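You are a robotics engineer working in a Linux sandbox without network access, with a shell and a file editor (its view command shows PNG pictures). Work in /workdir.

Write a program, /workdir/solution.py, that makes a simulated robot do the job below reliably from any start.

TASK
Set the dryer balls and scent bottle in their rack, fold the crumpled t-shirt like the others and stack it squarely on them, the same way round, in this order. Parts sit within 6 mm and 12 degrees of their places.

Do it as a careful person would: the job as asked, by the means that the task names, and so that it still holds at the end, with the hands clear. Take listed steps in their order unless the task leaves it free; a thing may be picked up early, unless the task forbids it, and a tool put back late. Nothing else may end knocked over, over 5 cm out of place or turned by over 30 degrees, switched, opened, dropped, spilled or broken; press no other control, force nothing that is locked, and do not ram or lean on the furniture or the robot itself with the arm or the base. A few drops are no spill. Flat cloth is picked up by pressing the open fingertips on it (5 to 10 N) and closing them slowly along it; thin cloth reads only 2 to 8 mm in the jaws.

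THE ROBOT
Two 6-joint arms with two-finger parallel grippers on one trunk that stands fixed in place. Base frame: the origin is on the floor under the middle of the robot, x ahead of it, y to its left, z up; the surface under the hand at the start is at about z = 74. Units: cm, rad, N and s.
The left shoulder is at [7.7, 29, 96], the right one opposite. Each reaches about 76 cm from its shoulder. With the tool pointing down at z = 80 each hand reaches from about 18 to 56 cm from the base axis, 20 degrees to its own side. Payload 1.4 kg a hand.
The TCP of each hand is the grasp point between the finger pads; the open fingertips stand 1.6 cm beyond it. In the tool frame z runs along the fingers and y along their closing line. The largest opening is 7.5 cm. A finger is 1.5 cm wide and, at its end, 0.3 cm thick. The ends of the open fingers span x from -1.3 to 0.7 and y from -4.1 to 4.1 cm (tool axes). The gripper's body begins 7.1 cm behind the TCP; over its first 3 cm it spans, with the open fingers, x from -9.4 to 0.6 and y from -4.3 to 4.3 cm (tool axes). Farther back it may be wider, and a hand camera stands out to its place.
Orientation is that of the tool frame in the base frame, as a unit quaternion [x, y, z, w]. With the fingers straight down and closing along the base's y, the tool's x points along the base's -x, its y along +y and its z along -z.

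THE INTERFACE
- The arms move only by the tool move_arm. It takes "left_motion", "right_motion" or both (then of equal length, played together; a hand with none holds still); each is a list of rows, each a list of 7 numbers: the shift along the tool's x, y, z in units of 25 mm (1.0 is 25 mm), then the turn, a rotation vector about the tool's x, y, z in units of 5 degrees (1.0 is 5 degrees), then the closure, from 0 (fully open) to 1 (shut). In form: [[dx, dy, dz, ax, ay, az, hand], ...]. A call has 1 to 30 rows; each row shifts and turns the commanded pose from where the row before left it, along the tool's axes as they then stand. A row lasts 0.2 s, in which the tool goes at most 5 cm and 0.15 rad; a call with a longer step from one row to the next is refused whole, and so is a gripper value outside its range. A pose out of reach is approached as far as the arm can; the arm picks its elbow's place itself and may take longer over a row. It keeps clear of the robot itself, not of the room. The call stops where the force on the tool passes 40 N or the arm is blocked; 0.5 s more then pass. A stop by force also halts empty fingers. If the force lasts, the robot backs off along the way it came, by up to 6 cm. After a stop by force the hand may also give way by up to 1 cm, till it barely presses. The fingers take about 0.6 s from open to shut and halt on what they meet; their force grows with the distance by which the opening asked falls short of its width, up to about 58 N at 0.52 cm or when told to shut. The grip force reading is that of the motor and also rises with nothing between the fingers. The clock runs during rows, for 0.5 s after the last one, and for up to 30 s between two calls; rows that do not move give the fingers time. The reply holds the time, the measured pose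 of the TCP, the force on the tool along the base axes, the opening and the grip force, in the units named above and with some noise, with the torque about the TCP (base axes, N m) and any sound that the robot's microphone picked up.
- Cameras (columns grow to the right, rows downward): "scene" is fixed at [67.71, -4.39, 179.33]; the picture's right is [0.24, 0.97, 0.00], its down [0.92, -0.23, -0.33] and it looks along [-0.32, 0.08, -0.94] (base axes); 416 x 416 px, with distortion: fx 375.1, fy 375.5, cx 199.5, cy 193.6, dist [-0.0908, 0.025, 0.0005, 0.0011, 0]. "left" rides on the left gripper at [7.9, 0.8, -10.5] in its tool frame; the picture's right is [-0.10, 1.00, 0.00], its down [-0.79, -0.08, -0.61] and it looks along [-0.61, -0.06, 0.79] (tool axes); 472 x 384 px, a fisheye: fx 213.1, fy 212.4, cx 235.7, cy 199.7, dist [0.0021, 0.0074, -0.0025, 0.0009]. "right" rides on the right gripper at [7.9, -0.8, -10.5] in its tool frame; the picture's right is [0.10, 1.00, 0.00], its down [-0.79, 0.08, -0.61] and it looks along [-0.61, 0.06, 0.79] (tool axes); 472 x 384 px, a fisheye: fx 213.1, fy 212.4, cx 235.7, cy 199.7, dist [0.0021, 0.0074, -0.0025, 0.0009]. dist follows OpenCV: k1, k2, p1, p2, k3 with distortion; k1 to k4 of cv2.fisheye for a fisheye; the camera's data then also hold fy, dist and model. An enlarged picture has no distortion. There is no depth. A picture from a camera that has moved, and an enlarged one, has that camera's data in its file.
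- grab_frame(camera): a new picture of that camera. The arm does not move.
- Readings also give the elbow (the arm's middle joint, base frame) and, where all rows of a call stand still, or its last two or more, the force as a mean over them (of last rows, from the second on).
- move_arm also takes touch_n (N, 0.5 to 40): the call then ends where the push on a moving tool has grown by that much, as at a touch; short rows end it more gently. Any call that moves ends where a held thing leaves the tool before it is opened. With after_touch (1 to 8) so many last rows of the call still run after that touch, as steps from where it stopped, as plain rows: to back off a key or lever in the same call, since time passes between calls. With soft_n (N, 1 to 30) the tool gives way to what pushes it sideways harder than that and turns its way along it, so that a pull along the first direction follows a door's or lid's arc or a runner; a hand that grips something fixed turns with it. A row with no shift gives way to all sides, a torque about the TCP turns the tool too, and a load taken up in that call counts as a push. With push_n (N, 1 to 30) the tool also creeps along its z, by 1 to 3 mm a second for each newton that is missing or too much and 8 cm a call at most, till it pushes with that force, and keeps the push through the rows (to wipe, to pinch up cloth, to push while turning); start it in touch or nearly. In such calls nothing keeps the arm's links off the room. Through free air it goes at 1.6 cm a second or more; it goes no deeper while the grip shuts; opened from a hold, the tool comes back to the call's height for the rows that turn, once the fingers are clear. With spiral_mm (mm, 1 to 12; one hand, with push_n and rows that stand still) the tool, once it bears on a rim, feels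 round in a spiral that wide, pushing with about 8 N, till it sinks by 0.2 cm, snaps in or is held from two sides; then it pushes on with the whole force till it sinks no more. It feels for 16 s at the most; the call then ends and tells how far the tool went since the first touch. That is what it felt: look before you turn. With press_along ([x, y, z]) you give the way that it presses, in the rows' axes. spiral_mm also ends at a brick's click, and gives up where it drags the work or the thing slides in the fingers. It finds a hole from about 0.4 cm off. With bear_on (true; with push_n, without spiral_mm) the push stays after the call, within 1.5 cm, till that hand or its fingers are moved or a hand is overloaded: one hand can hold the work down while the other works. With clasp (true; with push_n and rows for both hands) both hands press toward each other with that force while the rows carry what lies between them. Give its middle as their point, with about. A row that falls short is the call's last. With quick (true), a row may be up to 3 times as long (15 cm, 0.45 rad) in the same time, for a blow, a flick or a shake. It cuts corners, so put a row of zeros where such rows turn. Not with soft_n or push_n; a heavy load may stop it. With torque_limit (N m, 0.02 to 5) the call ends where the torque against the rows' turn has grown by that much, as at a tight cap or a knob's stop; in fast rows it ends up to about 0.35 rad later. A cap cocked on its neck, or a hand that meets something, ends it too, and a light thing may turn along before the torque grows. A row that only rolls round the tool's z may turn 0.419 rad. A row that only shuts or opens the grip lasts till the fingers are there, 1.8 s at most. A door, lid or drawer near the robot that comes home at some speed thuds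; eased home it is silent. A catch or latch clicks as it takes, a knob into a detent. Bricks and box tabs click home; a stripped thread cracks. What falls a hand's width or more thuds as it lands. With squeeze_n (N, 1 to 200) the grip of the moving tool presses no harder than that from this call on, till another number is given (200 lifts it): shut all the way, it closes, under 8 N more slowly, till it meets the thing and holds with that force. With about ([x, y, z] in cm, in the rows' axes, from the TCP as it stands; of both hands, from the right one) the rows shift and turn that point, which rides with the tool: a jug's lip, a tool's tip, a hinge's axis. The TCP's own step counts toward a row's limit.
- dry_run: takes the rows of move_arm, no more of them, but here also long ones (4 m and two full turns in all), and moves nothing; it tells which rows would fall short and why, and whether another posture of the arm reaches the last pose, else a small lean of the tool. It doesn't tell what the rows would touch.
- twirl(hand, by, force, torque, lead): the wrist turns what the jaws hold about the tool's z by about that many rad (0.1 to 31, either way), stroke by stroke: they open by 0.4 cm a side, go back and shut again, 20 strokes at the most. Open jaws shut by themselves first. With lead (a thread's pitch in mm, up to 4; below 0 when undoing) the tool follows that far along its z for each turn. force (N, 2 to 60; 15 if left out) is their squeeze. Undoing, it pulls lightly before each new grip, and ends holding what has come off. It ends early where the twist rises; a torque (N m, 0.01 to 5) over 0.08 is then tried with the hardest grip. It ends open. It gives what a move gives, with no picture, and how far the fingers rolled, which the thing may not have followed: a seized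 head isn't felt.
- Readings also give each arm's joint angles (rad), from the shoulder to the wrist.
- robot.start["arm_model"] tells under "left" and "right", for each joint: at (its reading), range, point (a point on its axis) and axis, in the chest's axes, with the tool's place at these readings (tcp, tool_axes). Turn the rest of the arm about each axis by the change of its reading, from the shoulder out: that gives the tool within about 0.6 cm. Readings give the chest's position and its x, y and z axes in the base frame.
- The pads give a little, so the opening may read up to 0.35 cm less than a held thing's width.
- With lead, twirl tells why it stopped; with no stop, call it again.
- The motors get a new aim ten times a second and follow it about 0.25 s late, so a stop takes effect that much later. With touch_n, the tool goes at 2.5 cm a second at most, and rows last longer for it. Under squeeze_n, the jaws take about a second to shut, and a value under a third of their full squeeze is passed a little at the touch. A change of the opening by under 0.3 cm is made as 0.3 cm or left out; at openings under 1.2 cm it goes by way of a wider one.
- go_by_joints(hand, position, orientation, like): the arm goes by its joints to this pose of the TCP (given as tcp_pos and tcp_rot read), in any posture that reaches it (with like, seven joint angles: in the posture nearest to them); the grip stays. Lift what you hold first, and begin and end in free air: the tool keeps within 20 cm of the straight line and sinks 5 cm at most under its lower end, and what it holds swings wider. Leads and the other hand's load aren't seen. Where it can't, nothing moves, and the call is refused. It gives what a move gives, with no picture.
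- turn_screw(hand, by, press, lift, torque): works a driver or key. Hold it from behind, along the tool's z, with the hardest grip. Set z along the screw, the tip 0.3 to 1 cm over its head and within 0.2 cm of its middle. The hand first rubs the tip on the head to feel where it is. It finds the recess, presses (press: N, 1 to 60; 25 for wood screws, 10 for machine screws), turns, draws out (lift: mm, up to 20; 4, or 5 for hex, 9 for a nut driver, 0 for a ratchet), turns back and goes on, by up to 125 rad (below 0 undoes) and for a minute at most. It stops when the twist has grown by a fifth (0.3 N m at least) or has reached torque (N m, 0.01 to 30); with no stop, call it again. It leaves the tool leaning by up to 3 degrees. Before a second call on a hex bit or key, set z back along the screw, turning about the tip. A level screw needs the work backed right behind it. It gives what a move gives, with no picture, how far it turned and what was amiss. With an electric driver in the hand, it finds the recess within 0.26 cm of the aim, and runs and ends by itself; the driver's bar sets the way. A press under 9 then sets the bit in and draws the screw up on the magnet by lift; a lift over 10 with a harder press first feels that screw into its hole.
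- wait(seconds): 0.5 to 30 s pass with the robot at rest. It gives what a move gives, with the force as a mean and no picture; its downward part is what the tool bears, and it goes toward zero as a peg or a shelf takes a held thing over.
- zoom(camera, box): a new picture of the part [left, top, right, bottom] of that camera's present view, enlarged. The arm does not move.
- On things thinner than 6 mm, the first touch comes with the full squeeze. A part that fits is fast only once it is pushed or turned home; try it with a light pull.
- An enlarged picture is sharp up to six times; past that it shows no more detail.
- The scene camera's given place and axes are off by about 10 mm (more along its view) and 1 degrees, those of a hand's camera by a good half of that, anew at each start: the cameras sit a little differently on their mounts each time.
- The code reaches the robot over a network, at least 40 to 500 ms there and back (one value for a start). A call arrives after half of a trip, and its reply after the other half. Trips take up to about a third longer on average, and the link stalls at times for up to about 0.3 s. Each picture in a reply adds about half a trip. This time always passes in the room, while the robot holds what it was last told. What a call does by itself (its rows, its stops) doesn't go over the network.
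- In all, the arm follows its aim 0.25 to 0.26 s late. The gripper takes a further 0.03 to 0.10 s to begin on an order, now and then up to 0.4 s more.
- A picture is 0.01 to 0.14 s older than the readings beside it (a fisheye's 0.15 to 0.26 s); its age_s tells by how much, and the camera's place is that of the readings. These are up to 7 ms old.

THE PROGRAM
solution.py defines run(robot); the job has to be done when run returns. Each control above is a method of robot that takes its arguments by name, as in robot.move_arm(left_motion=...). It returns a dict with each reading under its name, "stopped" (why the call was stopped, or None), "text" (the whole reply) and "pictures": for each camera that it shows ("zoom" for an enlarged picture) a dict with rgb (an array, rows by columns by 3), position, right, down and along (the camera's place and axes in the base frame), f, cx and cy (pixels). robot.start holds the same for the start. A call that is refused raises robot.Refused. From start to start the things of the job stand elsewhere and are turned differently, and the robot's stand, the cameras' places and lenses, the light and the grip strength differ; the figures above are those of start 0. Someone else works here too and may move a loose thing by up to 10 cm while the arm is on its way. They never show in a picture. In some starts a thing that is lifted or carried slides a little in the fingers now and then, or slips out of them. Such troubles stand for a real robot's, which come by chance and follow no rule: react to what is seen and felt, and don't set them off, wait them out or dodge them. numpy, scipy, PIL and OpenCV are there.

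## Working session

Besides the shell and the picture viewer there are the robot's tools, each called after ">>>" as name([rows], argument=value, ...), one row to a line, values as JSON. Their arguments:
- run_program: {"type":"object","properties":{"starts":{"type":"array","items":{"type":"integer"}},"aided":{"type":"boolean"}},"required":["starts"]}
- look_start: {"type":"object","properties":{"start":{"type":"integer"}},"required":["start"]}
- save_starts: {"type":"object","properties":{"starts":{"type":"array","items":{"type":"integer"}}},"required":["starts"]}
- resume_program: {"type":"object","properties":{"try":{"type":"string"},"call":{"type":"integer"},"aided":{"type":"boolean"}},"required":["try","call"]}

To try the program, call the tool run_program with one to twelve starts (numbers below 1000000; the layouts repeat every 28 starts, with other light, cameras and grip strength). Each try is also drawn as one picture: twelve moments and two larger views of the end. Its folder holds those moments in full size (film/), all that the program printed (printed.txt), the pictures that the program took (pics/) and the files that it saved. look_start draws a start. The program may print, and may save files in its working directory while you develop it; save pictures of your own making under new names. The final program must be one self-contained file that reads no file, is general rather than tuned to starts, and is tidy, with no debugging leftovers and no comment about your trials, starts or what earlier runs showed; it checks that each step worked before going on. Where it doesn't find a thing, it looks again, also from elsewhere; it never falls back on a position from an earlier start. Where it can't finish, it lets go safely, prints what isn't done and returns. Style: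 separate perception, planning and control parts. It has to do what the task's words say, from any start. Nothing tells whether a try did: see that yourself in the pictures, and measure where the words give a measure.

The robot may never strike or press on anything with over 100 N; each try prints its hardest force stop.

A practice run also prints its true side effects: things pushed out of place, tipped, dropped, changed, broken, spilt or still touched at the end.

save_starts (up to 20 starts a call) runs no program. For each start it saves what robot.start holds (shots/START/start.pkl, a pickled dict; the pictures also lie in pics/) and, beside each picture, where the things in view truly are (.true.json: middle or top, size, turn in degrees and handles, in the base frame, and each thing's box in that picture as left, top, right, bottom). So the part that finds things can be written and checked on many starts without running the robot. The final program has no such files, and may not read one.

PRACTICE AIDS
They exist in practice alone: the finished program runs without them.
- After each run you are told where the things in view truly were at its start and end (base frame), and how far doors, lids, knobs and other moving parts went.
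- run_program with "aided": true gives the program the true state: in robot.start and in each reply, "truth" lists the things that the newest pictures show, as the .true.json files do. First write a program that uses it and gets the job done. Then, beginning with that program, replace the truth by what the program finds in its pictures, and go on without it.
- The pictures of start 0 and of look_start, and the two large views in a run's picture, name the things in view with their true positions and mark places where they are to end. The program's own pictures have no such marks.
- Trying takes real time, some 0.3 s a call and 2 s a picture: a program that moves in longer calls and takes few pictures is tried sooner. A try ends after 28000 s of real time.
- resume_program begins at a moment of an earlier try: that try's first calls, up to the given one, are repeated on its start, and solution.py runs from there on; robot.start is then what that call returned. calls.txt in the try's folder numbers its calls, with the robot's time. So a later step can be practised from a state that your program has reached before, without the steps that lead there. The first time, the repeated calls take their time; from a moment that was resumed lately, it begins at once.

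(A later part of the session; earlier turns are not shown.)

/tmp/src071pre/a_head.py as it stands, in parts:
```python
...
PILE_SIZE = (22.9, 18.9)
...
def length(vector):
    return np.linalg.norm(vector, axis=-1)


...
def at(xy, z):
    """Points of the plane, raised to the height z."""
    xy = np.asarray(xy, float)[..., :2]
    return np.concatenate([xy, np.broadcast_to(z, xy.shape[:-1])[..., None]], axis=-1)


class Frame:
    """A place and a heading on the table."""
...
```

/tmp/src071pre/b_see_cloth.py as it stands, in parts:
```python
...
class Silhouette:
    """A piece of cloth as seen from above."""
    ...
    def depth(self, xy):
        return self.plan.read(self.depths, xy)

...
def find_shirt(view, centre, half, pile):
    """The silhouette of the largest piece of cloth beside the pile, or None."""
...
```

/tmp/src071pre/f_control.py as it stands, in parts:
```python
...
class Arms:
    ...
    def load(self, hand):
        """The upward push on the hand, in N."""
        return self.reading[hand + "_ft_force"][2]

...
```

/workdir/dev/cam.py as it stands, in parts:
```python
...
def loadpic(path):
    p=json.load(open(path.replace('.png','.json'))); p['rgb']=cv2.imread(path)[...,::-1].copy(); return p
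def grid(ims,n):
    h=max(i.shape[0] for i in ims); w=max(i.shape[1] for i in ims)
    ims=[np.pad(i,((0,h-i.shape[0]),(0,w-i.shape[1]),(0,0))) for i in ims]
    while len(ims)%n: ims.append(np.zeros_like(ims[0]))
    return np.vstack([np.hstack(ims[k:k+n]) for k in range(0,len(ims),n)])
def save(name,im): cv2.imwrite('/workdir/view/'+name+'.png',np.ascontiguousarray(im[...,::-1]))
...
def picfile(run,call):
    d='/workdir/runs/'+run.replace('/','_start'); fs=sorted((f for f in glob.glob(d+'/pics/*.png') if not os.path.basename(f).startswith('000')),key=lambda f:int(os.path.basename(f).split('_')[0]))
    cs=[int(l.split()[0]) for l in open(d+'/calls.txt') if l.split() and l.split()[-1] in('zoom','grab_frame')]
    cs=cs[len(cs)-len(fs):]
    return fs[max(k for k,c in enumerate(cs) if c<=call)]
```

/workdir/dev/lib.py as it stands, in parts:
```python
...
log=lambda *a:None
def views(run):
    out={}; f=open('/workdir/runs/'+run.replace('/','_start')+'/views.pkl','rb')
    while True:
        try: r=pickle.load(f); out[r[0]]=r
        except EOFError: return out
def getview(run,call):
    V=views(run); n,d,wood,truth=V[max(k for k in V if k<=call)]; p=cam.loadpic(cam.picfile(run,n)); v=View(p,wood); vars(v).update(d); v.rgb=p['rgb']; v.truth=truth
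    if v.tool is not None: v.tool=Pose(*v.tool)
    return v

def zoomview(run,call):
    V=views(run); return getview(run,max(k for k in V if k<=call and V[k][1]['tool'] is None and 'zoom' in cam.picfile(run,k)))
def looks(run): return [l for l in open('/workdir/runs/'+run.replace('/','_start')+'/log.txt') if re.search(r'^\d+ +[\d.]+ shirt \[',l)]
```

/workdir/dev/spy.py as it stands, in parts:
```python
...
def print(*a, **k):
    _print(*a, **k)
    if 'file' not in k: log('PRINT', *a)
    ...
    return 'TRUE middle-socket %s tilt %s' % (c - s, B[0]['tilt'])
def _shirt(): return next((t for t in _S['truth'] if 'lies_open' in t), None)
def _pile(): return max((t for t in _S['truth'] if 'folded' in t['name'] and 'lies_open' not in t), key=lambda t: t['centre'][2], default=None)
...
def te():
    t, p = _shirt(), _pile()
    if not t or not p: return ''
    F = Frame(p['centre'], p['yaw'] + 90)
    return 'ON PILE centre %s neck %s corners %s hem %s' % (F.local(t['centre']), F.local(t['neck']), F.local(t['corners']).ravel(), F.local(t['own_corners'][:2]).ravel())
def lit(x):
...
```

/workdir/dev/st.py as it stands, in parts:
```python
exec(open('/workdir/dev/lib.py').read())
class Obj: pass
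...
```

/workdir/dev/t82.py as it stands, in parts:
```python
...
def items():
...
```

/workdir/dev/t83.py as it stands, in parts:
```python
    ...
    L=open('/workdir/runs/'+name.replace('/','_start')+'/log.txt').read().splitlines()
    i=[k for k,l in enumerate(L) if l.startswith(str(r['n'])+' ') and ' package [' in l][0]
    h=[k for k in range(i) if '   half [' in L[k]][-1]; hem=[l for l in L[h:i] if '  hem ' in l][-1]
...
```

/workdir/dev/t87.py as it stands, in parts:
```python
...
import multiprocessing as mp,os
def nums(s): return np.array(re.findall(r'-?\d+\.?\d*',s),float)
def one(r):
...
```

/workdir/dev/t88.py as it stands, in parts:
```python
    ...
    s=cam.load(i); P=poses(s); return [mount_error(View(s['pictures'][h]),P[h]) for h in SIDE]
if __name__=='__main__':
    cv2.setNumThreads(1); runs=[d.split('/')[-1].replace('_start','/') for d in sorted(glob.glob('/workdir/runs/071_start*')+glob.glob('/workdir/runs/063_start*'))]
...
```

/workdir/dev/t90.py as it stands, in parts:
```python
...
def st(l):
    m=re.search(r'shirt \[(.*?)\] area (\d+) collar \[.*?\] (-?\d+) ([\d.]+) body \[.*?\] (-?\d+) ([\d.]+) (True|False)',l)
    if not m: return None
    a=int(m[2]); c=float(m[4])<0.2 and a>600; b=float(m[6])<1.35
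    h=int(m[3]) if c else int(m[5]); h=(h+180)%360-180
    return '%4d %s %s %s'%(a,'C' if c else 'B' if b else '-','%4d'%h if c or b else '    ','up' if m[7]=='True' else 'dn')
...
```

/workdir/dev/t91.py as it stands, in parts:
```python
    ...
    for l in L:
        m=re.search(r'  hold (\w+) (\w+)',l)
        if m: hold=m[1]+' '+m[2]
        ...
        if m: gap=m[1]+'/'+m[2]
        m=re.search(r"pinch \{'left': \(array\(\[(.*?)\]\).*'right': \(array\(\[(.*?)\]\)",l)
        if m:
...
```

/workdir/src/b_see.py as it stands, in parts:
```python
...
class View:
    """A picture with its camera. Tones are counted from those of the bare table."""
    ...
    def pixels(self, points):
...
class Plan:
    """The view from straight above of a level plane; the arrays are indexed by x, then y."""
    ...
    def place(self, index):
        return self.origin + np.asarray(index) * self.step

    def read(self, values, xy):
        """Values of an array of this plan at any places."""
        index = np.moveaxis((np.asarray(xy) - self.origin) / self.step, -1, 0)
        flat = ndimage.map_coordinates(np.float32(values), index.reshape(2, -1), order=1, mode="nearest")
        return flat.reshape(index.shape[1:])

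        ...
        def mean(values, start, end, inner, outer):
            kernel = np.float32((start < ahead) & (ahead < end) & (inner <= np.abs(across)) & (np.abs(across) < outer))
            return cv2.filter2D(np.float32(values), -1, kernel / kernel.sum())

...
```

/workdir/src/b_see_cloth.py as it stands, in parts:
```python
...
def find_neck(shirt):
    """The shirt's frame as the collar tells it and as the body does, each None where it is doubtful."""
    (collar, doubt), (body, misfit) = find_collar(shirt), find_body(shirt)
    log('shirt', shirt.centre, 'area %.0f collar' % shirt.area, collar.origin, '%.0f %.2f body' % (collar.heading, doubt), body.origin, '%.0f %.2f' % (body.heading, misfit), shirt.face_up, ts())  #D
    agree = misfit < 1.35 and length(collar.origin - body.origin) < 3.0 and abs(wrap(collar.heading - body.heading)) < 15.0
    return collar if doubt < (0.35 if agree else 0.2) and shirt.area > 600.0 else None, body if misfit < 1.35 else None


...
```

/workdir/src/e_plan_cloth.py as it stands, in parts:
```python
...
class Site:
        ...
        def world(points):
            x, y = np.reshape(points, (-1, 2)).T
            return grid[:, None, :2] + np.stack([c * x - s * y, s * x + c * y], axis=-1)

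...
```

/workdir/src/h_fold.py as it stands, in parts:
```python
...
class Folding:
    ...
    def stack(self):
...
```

View /workdir/view/a.png

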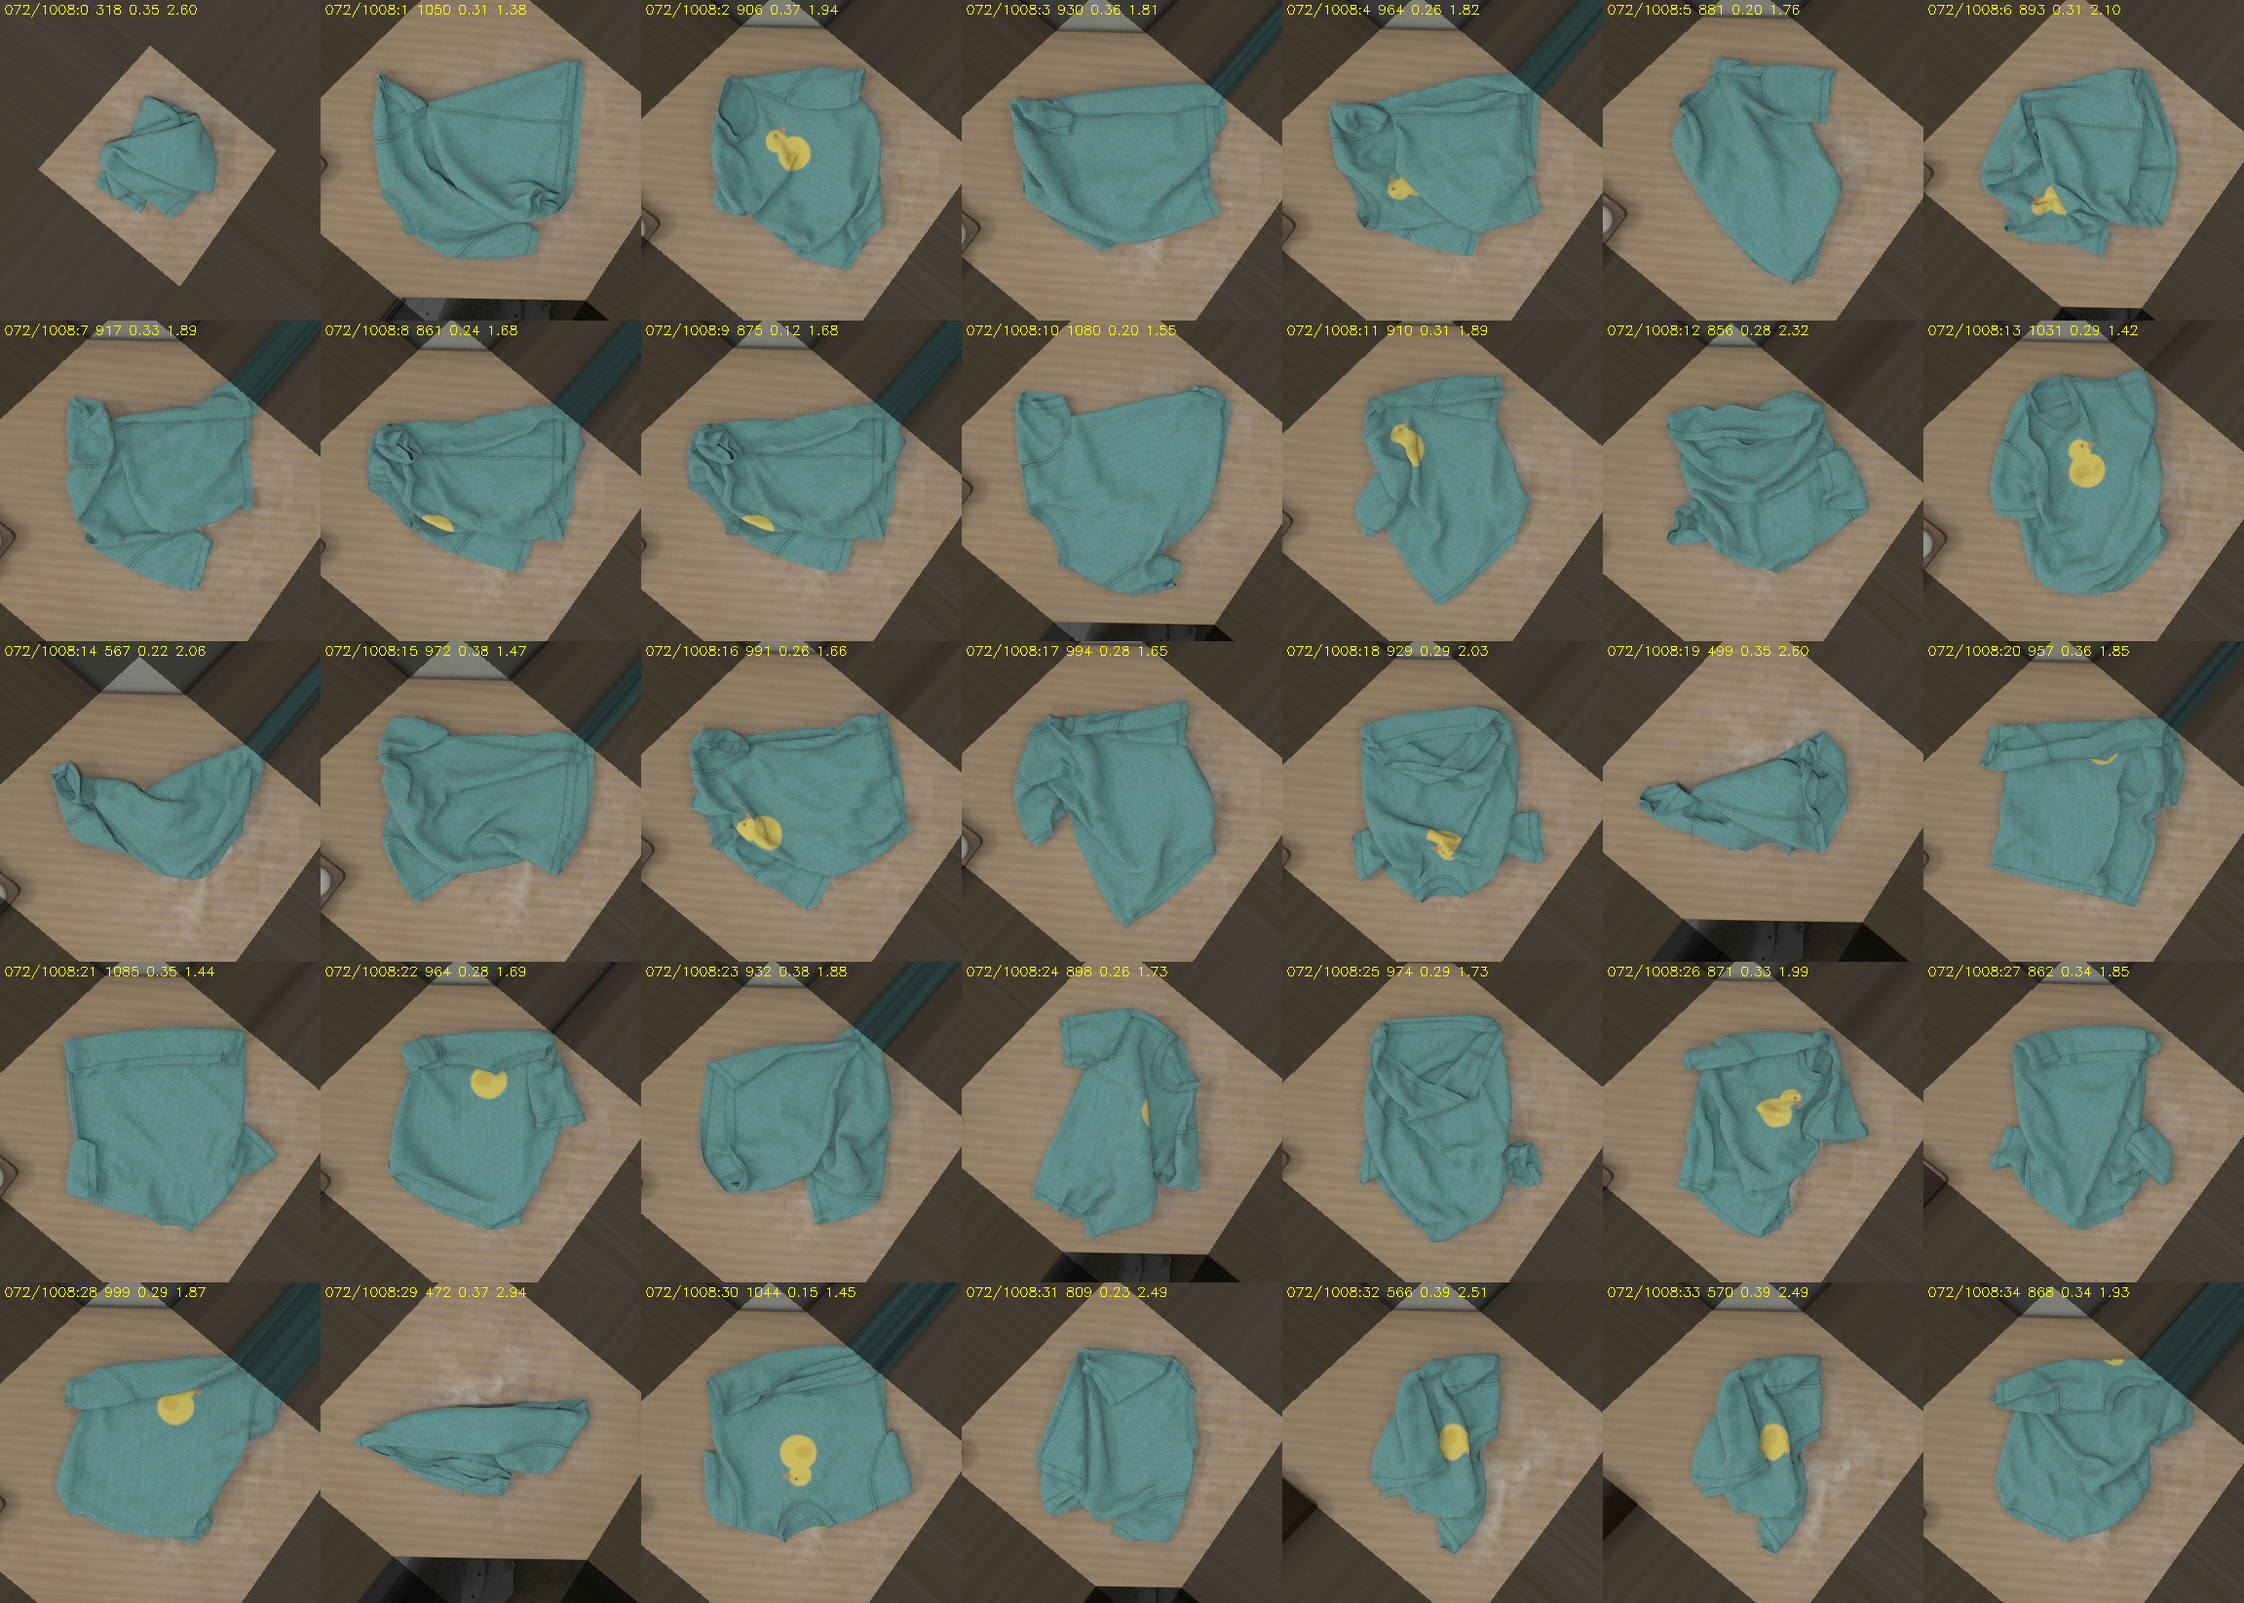

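```bash
cd /workdir; cat > dev/t94.py <<'EOF'
# dataset of silhouettes with the true neck
exec(open('/workdir/dev/lib.py').read())
import os
from multiprocessing import Pool
def job(f):
    r=f.split('/')[3].replace('_start','/'); out=[]
    try: V=views(r)
    except Exception: return out
    pile=None; k=0; last_=None
    for l in open(f):
        m=re.search(r' pile \[(.*?)\] ([-\d.]+) match',l)
        if m: pile=Frame(np.array(m[1].split(),float),float(m[2]))
        if not re.search(r'^\d+ +[\d.]+ shirt \[',l): continue
        k+=1
        m=re.search(r'shirt \[(.*?)\] area (\d+)',l); c=np.array(m[1].split(),float); area=int(m[2])
        if area<750 or pile is None or (last_ is not None and length(c-last_[0])<0.2 and abs(area-last_[1])<5): continue
        last_=(c,area); call=int(l.split()[0])
        ks=[n for n in V if n<=call and V[n][1]['tool'] is None]; n=max(ks); _,d,wood,truth=V[n]
        p=cam.loadpic(cam.picfile(r,n)); v=View(p,wood); vars(v).update(d)
        t=next((t for t in truth if 'lies_open' in t),None)
        s=find_shirt(v,c,33,pile)
        if s is None: continue
        P=s.plan
        out.append(dict(run=r,k=k-1,origin=P.origin,light=np.float16(P.light),warm=np.float16(P.warm),green=np.float16(P.green),seen=P.seen,mask=s.mask,
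            neck=None if t is None else np.array(t['neck']),own=None if t is None else np.array(t['own_corners']),line=l))
    return out
fs=sorted(glob.glob('/workdir/runs/06[0-3]*/log.txt')+glob.glob('/workdir/runs/07*/log.txt'))
with Pool(2) as p: D=sum(p.map(job,fs,1),[])
pickle.dump(D,open('/tmp/states.pkl','wb')); print(len(D),sum(d['neck'] is not None for d in D))
rows=[]
for d in D:
    if d['neck'] is None: continue
    m=re.search(r'area (\d+) collar \[(.*?)\] (-?\d+) ([\d.]+) body \[(.*?)\] (-?\d+) ([\d.]+) (True|False)',d['line'])
    if not m: continue
    rows.append((int(m[1]),float(m[4]),length(np.array(m[2].split(),float)-d['neck'][:2]),float(m[7]),length(np.array(m[5].split(),float)-d['neck'][:2])))
R=np.array(rows)
for a,b in ((0,.15),(.15,.2),(.2,.25),(.25,.3),(.3,.35),(.35,1)):
    s=(R[:,1]>=a)&(R[:,1]<b); print('collar',a,b,s.sum(),'hit<5 %.2f'%(R[s,2]<5).mean(),' big:',(s&(R[:,0]>1000)).sum(),'%.2f'%(R[s&(R[:,0]>1000),2]<5).mean())
for a,b in ((0,1),(1,1.2),(1.2,1.35),(1.35,1.5),(1.5,1.7),(1.7,2),(2,4)):
    s=(R[:,3]>=a)&(R[:,3]<b)&(R[:,1]>=.2); print('body',a,b,s.sum(),'hit<7 %.2f'%(R[s,4]<7).mean())
EOF
time python dev/t94.py; python -c "import sklearn" ; python -c "import torch"
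```

```text
587 463
collar 0 0.15 177 hit<5 1.00  big: 173 1.00
collar 0.15 0.2 28 hit<5 1.00  big: 22 1.00
collar 0.2 0.25 32 hit<5 0.59  big: 24 0.62
collar 0.25 0.3 54 hit<5 0.28  big: 27 0.37
collar 0.3 0.35 81 hit<5 0.05  big: 39 0.08
collar 0.35 1 91 hit<5 0.03  big: 43 0.05
body 0 1 61 hit<7 0.92
body 1 1.2 23 hit<7 0.57
body 1.2 1.35 11 hit<7 0.73
body 1.35 1.5 21 hit<7 0.33
body 1.5 1.7 33 hit<7 0.15
body 1.7 2 57 hit<7 0.14
body 2 4 52 hit<7 0.17
real	0m30.794s
user	0m53.664s
sys	0m2.430s
Traceback (most recent call last):
  File "<string>", line 1, in <module>
    import sklearn
ModuleNotFoundError: No module named 'sklearn'
Traceback (most recent call last):
  File "<string>", line 1, in <module>
    import torch
ModuleNotFoundError: No module named 'torch'
```

```bash
cd /workdir; cat > dev/t95.py <<'EOF'
exec(open('/workdir/dev/lib.py').read())
from collections import defaultdict
D=pickle.load(open('/tmp/states.pkl','rb'))
def sil(d):
    P=Plan.__new__(Plan); P.step=.25; P.origin=d['origin']; P.seen=d['seen']; P.light,P.warm,P.green=(np.float32(d[k]) for k in ('light','warm','green'))
    P.xy=P.place(np.moveaxis(np.indices(P.seen.shape),0,-1)); return Silhouette(P,d['mask'])
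if __name__=='__main__':
  T=defaultdict(list); avail=defaultdict(int)
  for d in D:
    if d['own'] is None: continue
    L=open('/workdir/runs/'+d['run'].replace('/','_start')+'/log.txt').read().split('\n'); i=L.index(d['line'].rstrip('\n'))
    hold=None; spots=None; nxt=None; bad=False
    for l in L[i+1:]:
        if re.search(r'^\d+ +[\d.]+ shirt \[',l): nxt=l; break
        m=re.search(r'  hold (\w+) (\w+)',l); hold=m[1] if m else hold
        m=re.search(r"pinch \{'left': \(array\(\[(.*?)\]\).*'right': \(array\(\[(.*?)\]\)",l)
        if m: spots=[np.array(m[k].split(','),float) for k in (1,2)]
        bad|='PRINT' in l
    if hold!='corners' or spots is None or nxt is None or bad: continue
    s=sil(d); names=['H0','H1','S0','S1','N']; pts=np.vstack([d['own'],d['neck']])[:,:2]
    lab=[]
    for p in spots:
        dist=length(pts-p)-np.array([0,0,2,2,3]); lab.append(names[dist.argmin()] if dist.min()<4.5 else '--')
    a,b=sorted(lab); kind=a[0]+b[0]+('' if '-' in a+b or 'N' in a+b or a[0]==b[0] else 'same' if a[1]==b[1] else 'diag')
    m=re.search(r'area (\d+) collar \[(.*?)\] (-?\d+) ([\d.]+) body \[(.*?)\] (-?\d+) ([\d.]+)',nxt)
    T[kind].append((int(m[1]),float(m[4]),float(m[7])))
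    vis=s.depth(pts)<2.5
    avail['n']+=1; avail['HH']+=vis[0]&vis[1]; avail['HS']+=(vis[0]&vis[2])|(vis[1]&vis[3]); avail['N']+=vis[4]; avail['any']+=vis[0]&vis[1]|(vis[0]&vis[2])|(vis[1]&vis[3]); avail['SS']+=vis[2]&vis[3]
  for k,v in sorted(T.items()):
    v=np.array(v); print(k,len(v),'area %.0f'%v[:,0].mean(),'>1050: %.2f'%(v[:,0]>1050).mean(),'recognised %.2f'%((v[:,1]<.2)|(v[:,2]<1.35)).mean())
  print(dict(avail)); print(D[0]['own'],D[0]['neck'])
EOF
python dev/t95.py
```

```text
-- 3 area 771 >1050: 0.00 recognised 0.00
-H 17 area 1033 >1050: 0.53 recognised 0.53
-N 1 area 692 >1050: 0.00 recognised 0.00
-S 17 area 819 >1050: 0.06 recognised 0.18
HH 22 area 1105 >1050: 0.64 recognised 0.73
HN 1 area 957 >1050: 0.00 recognised 0.00
HSdiag 17 area 1125 >1050: 0.65 recognised 0.65
HSsame 3 area 833 >1050: 0.33 recognised 0.33
NN 1 area 900 >1050: 0.00 recognised 1.00
NS 36 area 965 >1050: 0.17 recognised 0.17
SS 2 area 962 >1050: 0.00 recognised 0.00
{'n': 120, 'HH': np.int64(64), 'HS': np.int64(97), 'N': np.int64(69), 'any': np.int64(98), 'SS': np.int64(69)}
[[ 57.5 -25.   75.7]
 [ 56.1 -38.2  74.2]
 [ 34.8 -18.1  74.1]
 [ 65.8  10.9  75. ]] [40.9  3.7 74.2]
```

```bash
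cd /workdir; cat > dev/judge2.py <<'EOF'
import sys
from lib import *
# judge2.py RUN : for each package the strip before the half fold, the package, and the stack
def topview(v, F, z, half=16, s=6, box=True, hx=None):
    hx=hx or half
    gx=(hx-(np.arange(int(2*hx*s))+.5)/s); gy=(half-(np.arange(int(2*half*s))+.5)/s); P=F.world(np.stack(np.meshgrid(gx,gy,indexing='ij'),-1)); uv=v.pixels(at(P,z)).astype(np.float32)
    im=cv2.remap(v.rgb,uv[...,0],uv[...,1],cv2.INTER_CUBIC); im=(255*(im/255.)**.7).astype(np.uint8)
    for grow,c in ((0,(255,255,255)),(2.5,(255,0,0))) if box else ():
        a,b=np.array(PILE_SIZE)/2+grow; cv2.rectangle(im,(int((half-b)*s),int((hx-a)*s)),(int((half+b)*s),int((hx+a)*s)),c,1)
    return im
ims=[]; num=lambda s:list(map(float,re.findall(r'-?\d+\.?\d*',s)))
for f in sorted(sum((glob.glob('/workdir/runs/%s*/log.txt'%a.replace('/','_start')) for a in sys.argv[1:]),[])):
    r=f.split('/')[3].replace('_start','/'); col=None; pile=None
    for l in open(f):
        n=int(l.split()[0]) if l.split() and l.split()[0].isdigit() else 0
        if '   half [' in l:
            x,y,h=num(l.split('half')[1])[:3]; strip=topview(zoomview(r,n),Frame(Frame((x,y),h).world((22,0)),h),74.6,16,6,False,25)
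        if ' package [' in l:
            x,y,h=num(l.split('package')[1])[:3]; col=np.vstack([strip,topview(zoomview(r,n),Frame((x,y),h),75.0),np.zeros((192,192,3),np.uint8)]); cv2.putText(col,r[4:],(4,14),0,.5,(255,255,0)); ims.append(col)
        if ' pile [' in l: x,y,h=num(l.split('pile')[1])[:3]; pile=Frame((x,y),h)
        if ' over [' in l: col[-192:]=topview(getview(r,n),pile,79.5)
        if 'PRINT Folding the shirt anew' in l and col is not None and 'spread' not in l: cv2.putText(col,l.split('anew: ')[1][:18],(2,316),0,.5,(255,60,60)); col=None
cam.save('a',cam.grid(ims,min(len(ims),8 if len(ims)>10 else 10)))
EOF
cd dev; python judge2.py 072; cd ..; grep -h "jut\| package \[\|overhangs" runs/072_start10{03,07,11,00,02}/log.txt | cut -c1-150
```

```text
373 643.9    jut 0.9 duck [-4.4  0.9] creases 0
373 643.9 package [47.9 -7.6] 7.7 size [21.7 16.6] fill 0.86 
997 1818.0    jut 0.8 duck [-2.9  0.9] creases 2
997 1818.0 package [51.3 -5.1] 6.9 size [22.3 18.2] fill 0.90 
1017 1861.6    overhangs [-0.   0.4  1.3  1.3] edges [-10.4  -9.3  11.2   9.3] duck [0.4 0.3]
355 513.8    jut 1.0 duck [-4.8  3.4] creases 2
355 513.8 package [ 47.3 -11.3] 6.7 size [22.5 20.5] fill 0.88 
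362 519.6    jut 0.4 duck [-3.8  1.3] creases 15
362 519.6 package [54.1 -2.5] -3.3 size [22.8 20.4] fill 0.90 
563 835.2    jut 0.6 duck [-4.5  1.3] creases 0
563 835.2 package [54.4 -5.1] 0.0 size [22.8 21. ] fill 0.89 
583 874.3    overhangs [-0.3  0.6  0.8  3.5] edges [-10.7  -9.2  11.6   9.3] duck [0.1 1.9]
594 892.1    overhangs [-0.3  2.8  0.3  2.6] edges [-10.7  -9.2  11.6   9.3] duck [ 0.1 -0.1]
1343 1936.0    jut 0.7 duck [-2.7 -0.3] creases 8
1343 1936.0 package [57.6 -4. ] 0.8 size [23.  18.9] fill 0.91 
1382 1991.5    overhangs [-0.2 -0.5  0.1  1.7] edges [-10.6  -9.2  11.6   9.3] duck [-0.   0.3]
319 519.1    jut 0.9 duck [-3.9  0.4] creases 0
319 519.1 package [ 51.9 -20.9] 5.0 size [23.6 20.3] fill 0.89 
338 556.3    overhangs [ 0.6  3.   1.1 -0.3] edges [-10.8  -9.2  11.1   9.1] duck [0.  0.8]
349 574.2    overhangs [0.3 2.1 0.6 1.1] edges [-10.8  -9.2  11.1   9.1] duck [0.3 2.2]
737 1154.8    jut 1.2 duck [-4.4 -0.3] creases 1
737 1154.8 package [50.   2.8] 3.1 size [23.4 19.3] fill 0.90 
765 1203.9    overhangs [ 1.7 -0.4 -0.5  2.4] edges [-10.8  -9.   11.    9.3] duck [-1.5  1.4]
776 1221.7    overhangs [0.9 0.8 0.  1.6] edges [-10.8  -9.   11.    9.3] duck [ 0.3 -0.7]
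```

View /workdir/view/a.png

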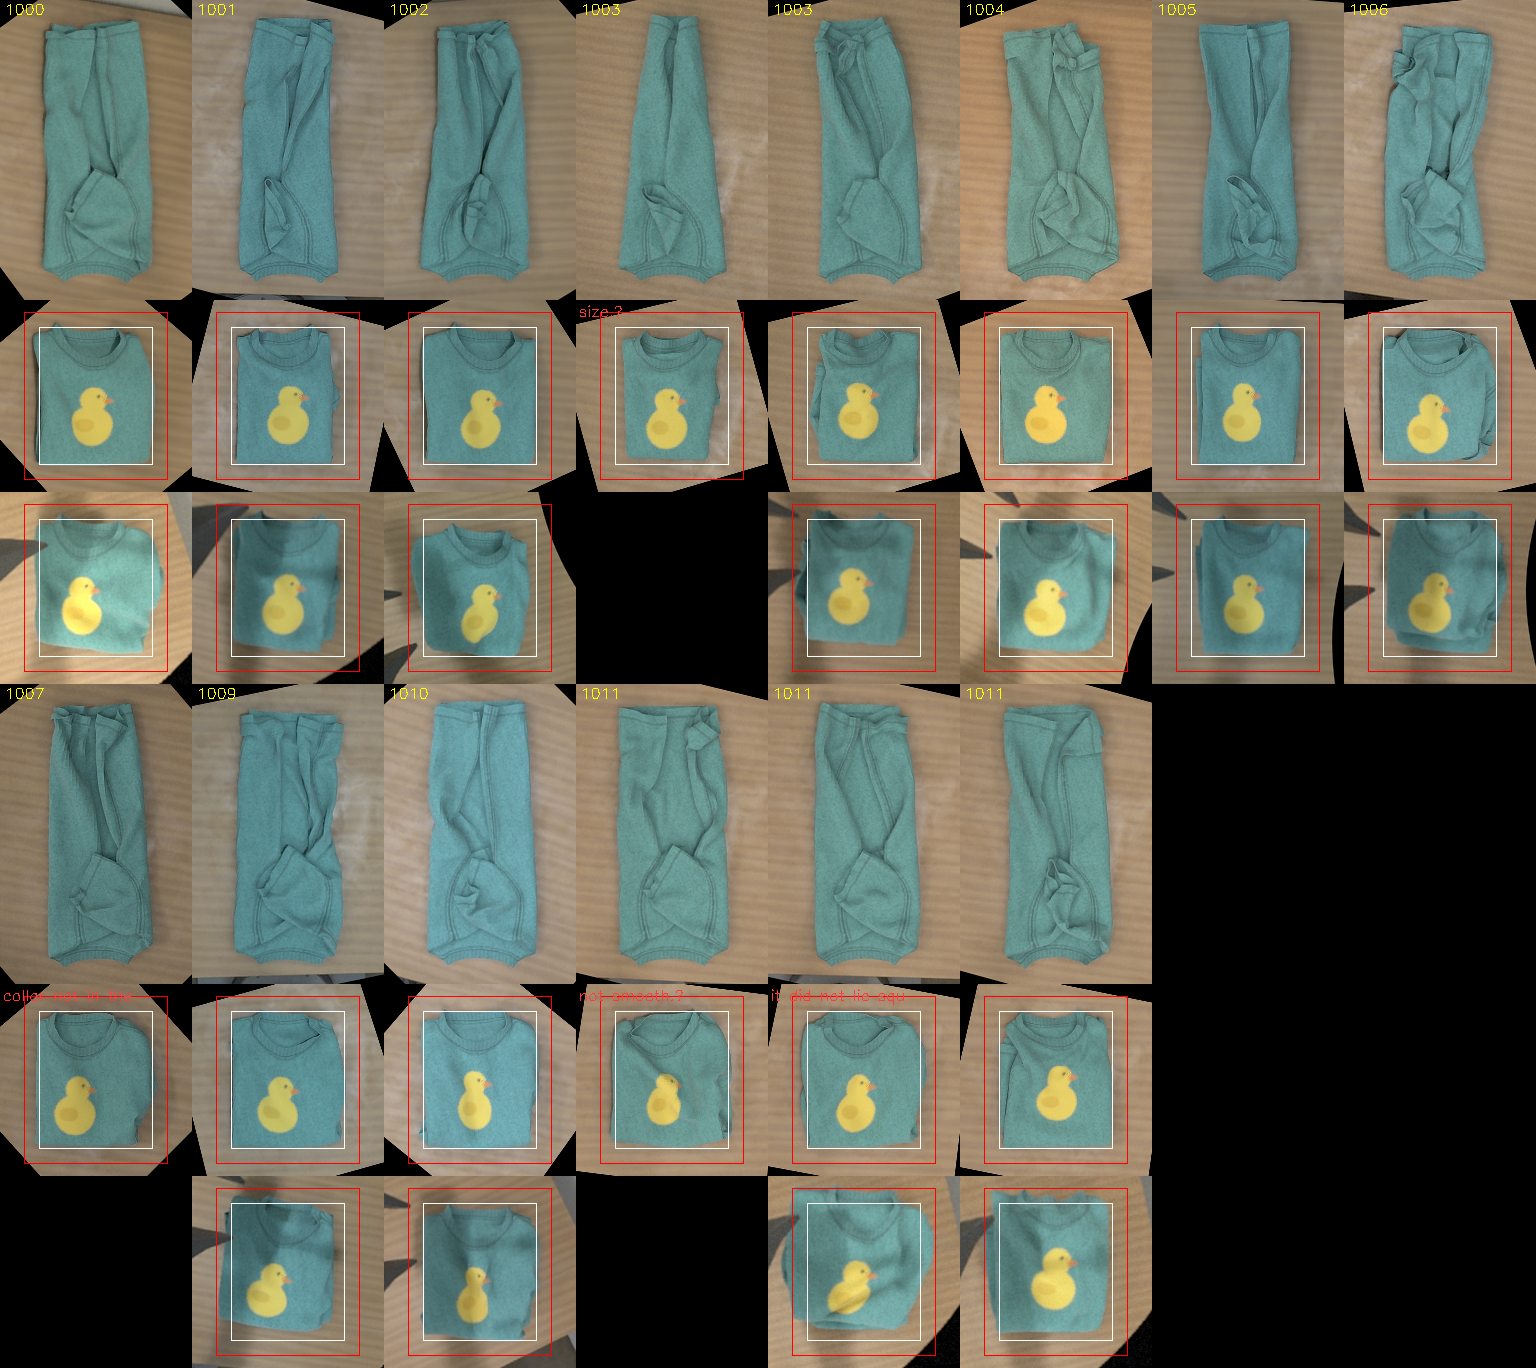

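```bash
cd /workdir; sed -n '/ strip /,/ package /p' runs/072_start1007/log.txt | cut -c1-200 | head -70 | tail -42; cat > dev/t96.py <<'EOF'
import re,glob,numpy as np
np.set_printoptions(precision=2,suppress=True,linewidth=200)
num=lambda s:list(map(float,re.findall(r'-?\d+\.?\d*',s)))
R=[]
for f in sorted(glob.glob('/workdir/runs/06[2-3]*/log.txt')+glob.glob('/workdir/runs/07*/log.txt')):
    held={}; shut=None; strip=None; grips=None;n={}
    for l in open(f):
        if '   crease ' in l:
            v=num(l.split('crease')[1]); 
            if v[1]<22: held[np.sign(v[0])]=v[:3]
        if ' strip [' in l: strip=num(l.split('strip')[1].split('TRUE')[0])[2:16]
        if '   half [' in l: grips=num(l.split('half')[1])[4:8]; want=True
        if '   shut [' in l and grips is not None and want and len(num(l.split('shut')[1]))==2: shut=num(l.split('shut')[1]); want=False
        if '   jut ' in l: duck=num(l.split('duck')[1])[:2]
        if ' package [' in l and len(held)==2 and strip and len(strip)==14:
            v=num(l.split('package')[1]); w=v[4]
            R.append((f.split('/')[3],w/2+duck[1],w/2-duck[1],*held[-1],*held[1],*strip[:4],*strip[7:11],*grips,*shut)); held={}; grips=None
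names='cr- hx- hy- cr+ hx+ hy+ R5 R11 R17 R23 L5 L11 L17 L23 gLx gLy gRx gRy shL shR'.split()
A=np.array([r[1:] for r in R]); ok=(np.abs(A[:,0]-A[:,1])<12); A=A[ok]; print(len(A),'right half',A[:,0].mean(),A[:,0].std(),'left half',A[:,1].mean(),A[:,1].std())
for k,nm in enumerate(names): print(nm,'mean %.2f sd %.2f'%(A[:,2+k].mean(),A[:,2+k].std()),'corr right %.2f left %.2f'%(np.corrcoef(A[:,0],A[:,2+k])[0,1],np.corrcoef(A[:,1],A[:,2+k])[0,1]))
print(np.sort(A[:,0])); print(np.sort(A[:,1]))
EOF
python dev/t96.py
```

```text
271 398.7   pinch {'left': (array([36.6,  9.5]), 9, 0, 1.0)}
273 403.6    sight left [36.6  9.5] guess [-0.   0.4  0. ] offset [0.1 0.1 0.2] 1.00
276 407.2    press {'left': 'r36 0.6/3 1.2/6'}
277 407.2    miss left [ 0.3  0.1 -0. ] 1.00 z 74.4
278 409.7    shut [0.36]
279 413.9    carried {'left': (array([0.3, 0.2, 0.3]), 0.36)}
280 413.9    crease 8.4 held [10.3 -3. ] [12 14 16 18 20] [7.  6.9 6.7 6.8 6.6]
285 421.5 strip [ 26.2 -11.9] [-14.4 -20.3 -21.2 -10.5  -9.1  -8.6  -8. ] [7.7 7.5 7.1 7.  6.7 6.4 5.8] 
285 421.5   pinch {'right': (array([ 44.4, -30.4]), 9, 0, 1.0)}
287 425.1    sight right [ 44.4 -30.4] guess [-0.5  1.6 -0. ] offset [-0.8  1.6  0.2] 1.00
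290 428.8    press {'right': 'r37 0.6/2 1.0/4'}
291 428.8    miss right [-0.1 -0.1 -0. ] 1.00 z 74.1
292 431.8    shut [0.24]
293 436.1    carried {'right': (array([-0.2, -0.3,  0.4]), 0.24)}
294 436.1    crease -9.1 held [11.1  2.8] [ 6  8 10 12 14 16 18 20] [-9.  -9.  -9.1 -9.1 -9.  -8.9 -8.7 -8.6]
299 442.6 strip [ 26.3 -12.1] [-9.8 -9.5 -9.3 -9.2 -9.1 -8.7 -7.9] [7.8 7.6 7.2 7.  6.8 6.3 5.9] 
299 442.6    width -9.6 8.1
300 442.6    gap 3.0 margin 1.3
300 442.6    half [ 26.3 -12.1] 8.2 strip 43.3 [ 0.9  6.3  2.7 -7.2]
303 450.6    sight left [56.4 -1.5] guess [0.5 0.5 0. ] offset [-1.1  0.4  0.2] 0.91
304 450.6    sight right [ 58.3 -14.6] guess [-1.   1.1 -0. ] offset [-1.1  1.   0.3] 1.00
306 453.0    sight left [56.4 -1.5] guess [0.5 0.5 0. ] offset [-0.2  0.3  0.4] 0.91
307 453.0    sight right [ 58.3 -14.6] guess [-1.   1.1 -0. ] offset [-1.1  1.3  0.4] 1.00
308 456.5   pinch {'left': (array([26.4, -5.7]), 268, 31, 0.6), 'right': (array([ 30. , -18.8]), 288, -24, 0.7)}
310 458.4    sight left [26.4 -5.7] guess [-0.3  0.1  0. ] offset [-0.9 -1.1  0.2] 0.94
311 458.4    sight right [ 30.  -18.8] guess [-0.4  1.7 -0. ] offset [-0.7  1.9  0.3] 1.00
317 465.5    press {'left': 'r42 1.2/5 1.9/9', 'right': 'r26 0.4/1 0.4/4s 0.9/10'}
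318 465.5    miss left [-0.1  1.4 -0. ] 1.00 z 75.0
319 465.5    miss right [ 0.3 -0.1  0. ] 1.00 z 74.0
327 474.5    press {'left': 'r41 0.3/1 0.4/3s 0.9/5 1.2/6'}
328 474.5    miss left [-0.  -0.2  0. ] 1.00 z 75.0
329 480.8    shut [0.0, 0.24]
336 488.1    press {'left': 'r41 0.4/1 0.5/2s 0.8/4s 1.2/4'}
337 488.1    miss left [-0.8 -0.2  0. ] 1.00 z 75.1
345 496.4    press {'left': 'r41 0.6/4 0.5/0s 0.7/2s 1.1/5'}
346 496.4    miss left [-0.1  0.   0. ] 1.00 z 75.1
347 499.8    shut [0.26]
348 502.0    carried {'left': (array([ 0.1,  0.3, -0.8]), 0.26), 'right': (array([-0.1,  0.1, -0.4]), 0.22)}
349 502.0    hem 29.4 aside -0.7 
350 506.1    carried {'left': (array([-0.3, -0.4,  1. ]), 0.26), 'right': (array([-0.3,  0.3,  0.5]), 0.22)}
355 513.8    jut 1.0 duck [-4.8  3.4] creases 2
355 513.8 package [ 47.3 -11.3] 6.7 size [22.5 20.5] fill 0.88 
58 right half 9.903448275862068 1.341668482260104 left half 8.820689655172414 1.2155612611251467
cr- mean -9.03 sd 0.16 corr right 0.14 left 0.05
hx- mean 10.61 sd 1.19 corr right 0.10 left 0.19
hy- mean 1.78 sd 2.03 corr right 0.08 left 0.26
cr+ mean 8.40 sd 0.00 corr right 0.00 left -0.00
hx+ mean 11.02 sd 1.34 corr right 0.16 left -0.09
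hy+ mean -2.98 sd 1.88 corr right -0.26 left 0.18
R5 mean -8.84 sd 0.77 corr right -0.13 left -0.23
R11 mean -8.76 sd 0.87 corr right -0.09 left -0.29
R17 mean -8.48 sd 1.09 corr right 0.03 left -0.32
R23 mean -8.29 sd 1.10 corr right -0.06 left -0.24
L5 mean 8.16 sd 0.64 corr right 0.17 left 0.16
L11 mean 7.93 sd 0.75 corr right 0.23 left 0.18
L17 mean 7.57 sd 0.87 corr right 0.18 left 0.21
L23 mean 7.44 sd 1.00 corr right 0.18 left 0.23
gLx mean 1.72 sd 0.51 corr right 0.03 left 0.28
gLy mean 6.54 sd 0.53 corr right 0.20 left 0.15
gRx mean 1.87 sd 0.49 corr right 0.30 left -0.11
gRy mean -6.82 sd 0.47 corr right -0.09 left -0.25
shL mean 0.16 sd 0.11 corr right -0.11 left 0.13
shR mean 0.23 sd 0.06 corr right 0.02 left 0.07
[ 6.1   7.8   8.05  8.05  8.25  8.25  8.35  8.45  8.45  8.7   8.8   8.9   8.95  8.95  9.15  9.15  9.15  9.2   9.25  9.25  9.35  9.4   9.45  9.55  9.55  9.65  9.7   9.7   9.75  9.75  9.8   9.85 10.
 10.05 10.1  10.2  10.2  10.25 10.45 10.5  10.55 10.65 10.75 10.8  10.85 10.9  10.95 11.1  11.2  11.3  11.45 11.45 11.5  11.5  11.8  12.   13.55 13.65]
[ 5.75  6.85  7.2   7.25  7.4   7.5   7.55  7.6   7.65  7.65  7.7   7.75  7.8   7.85  7.9   8.    8.    8.1   8.2   8.2   8.25  8.3   8.65  8.65  8.65  8.65  8.7   8.75  8.75  8.9   8.9   8.95  8.95
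  8.95  8.95  9.05  9.05  9.15  9.15  9.2   9.2   9.25  9.3   9.6   9.65  9.75  9.75  9.85  9.95  9.95 10.05 10.05 10.05 10.25 10.5  11.1  12.   12.9 ]
```

```bash
cd /workdir; ls src dev | head -150; wc -l src/*.py
```

```text
dev:
bt.py
build.sh
c.sh
cam.py
d1.py
ds.pkl
ds.py
ds2.py
e1.py
e2.py
e3.py
e61.py
e62.py
e63.py
e64.py
e65.py
e_tmp.py
ed.py
hv.py
judge.py
judge2.py
kin.py
last.sh
lay.py
lib.py
m.py
mk.sh
mock.py
multi.py
p1.py
p2.py
p3.py
p4.py
p5.py
p6.py
p7.py
pf.py
pk.py
pv.py
r.sh
resume.sh
show.py
sp.py
spy.py
st.py
strips.py
sv.py
t1.py
t10.py
t11.py
t12.py
t13.py
t14.py
t15.py
t16.py
t17.py
t18.py
t19.py
t2.py
t20.py
t21.py
t22.py
t23.py
t24.py
t25.py
t26.py
t27.py
t28.py
t29.py
t3.py
t30.py
t31.py
t32.py
t33.py
t34.py
t35.py
t36.py
t37.py
t38.py
t39.py
t4.py
t40.py
t41.py
t42.py
t43.py
t44.py
t45.py
t46.py
t5.py
t50.py
t51.py
t51b.py
t52.py
t53.py
t54.py
t55.py
t56.py
t57.py
t58.py
t6.py
t60.py
t61.py
t62.py
t63.py
t64.py
t7.py
t70.py
t71.py
t72.py
t73.py
t74.py
t75.py
t76.py
t77.py
t78.py
t79.py
t8.py
t80.py
t81.py
t82.py
t83.py
t84.py
t85.py
t86.py
t87.py
t88.py
t89.py
t9.py
t90.py
t91.py
t92.py
t93.py
t94.py
t95.py
t96.py
t_tip.py
v.py
x1.py
x_again.py
x_arc.py
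x_balls.py
x_base.py
x_bottle.py
x_fall.py
x_half2.py
x_half3.py
x_lay2.py
x_lay3.py
x_pile.py
   227 src/a_head.py
   492 src/b_see.py
   328 src/b_see_cloth.py
    51 src/c_eyes.py
   262 src/d_plan.py
   337 src/e_plan_cloth.py
   173 src/f_control.py
   626 src/g_job.py
   542 src/h_fold.py
    17 src/z_run.py
  3055 total
```

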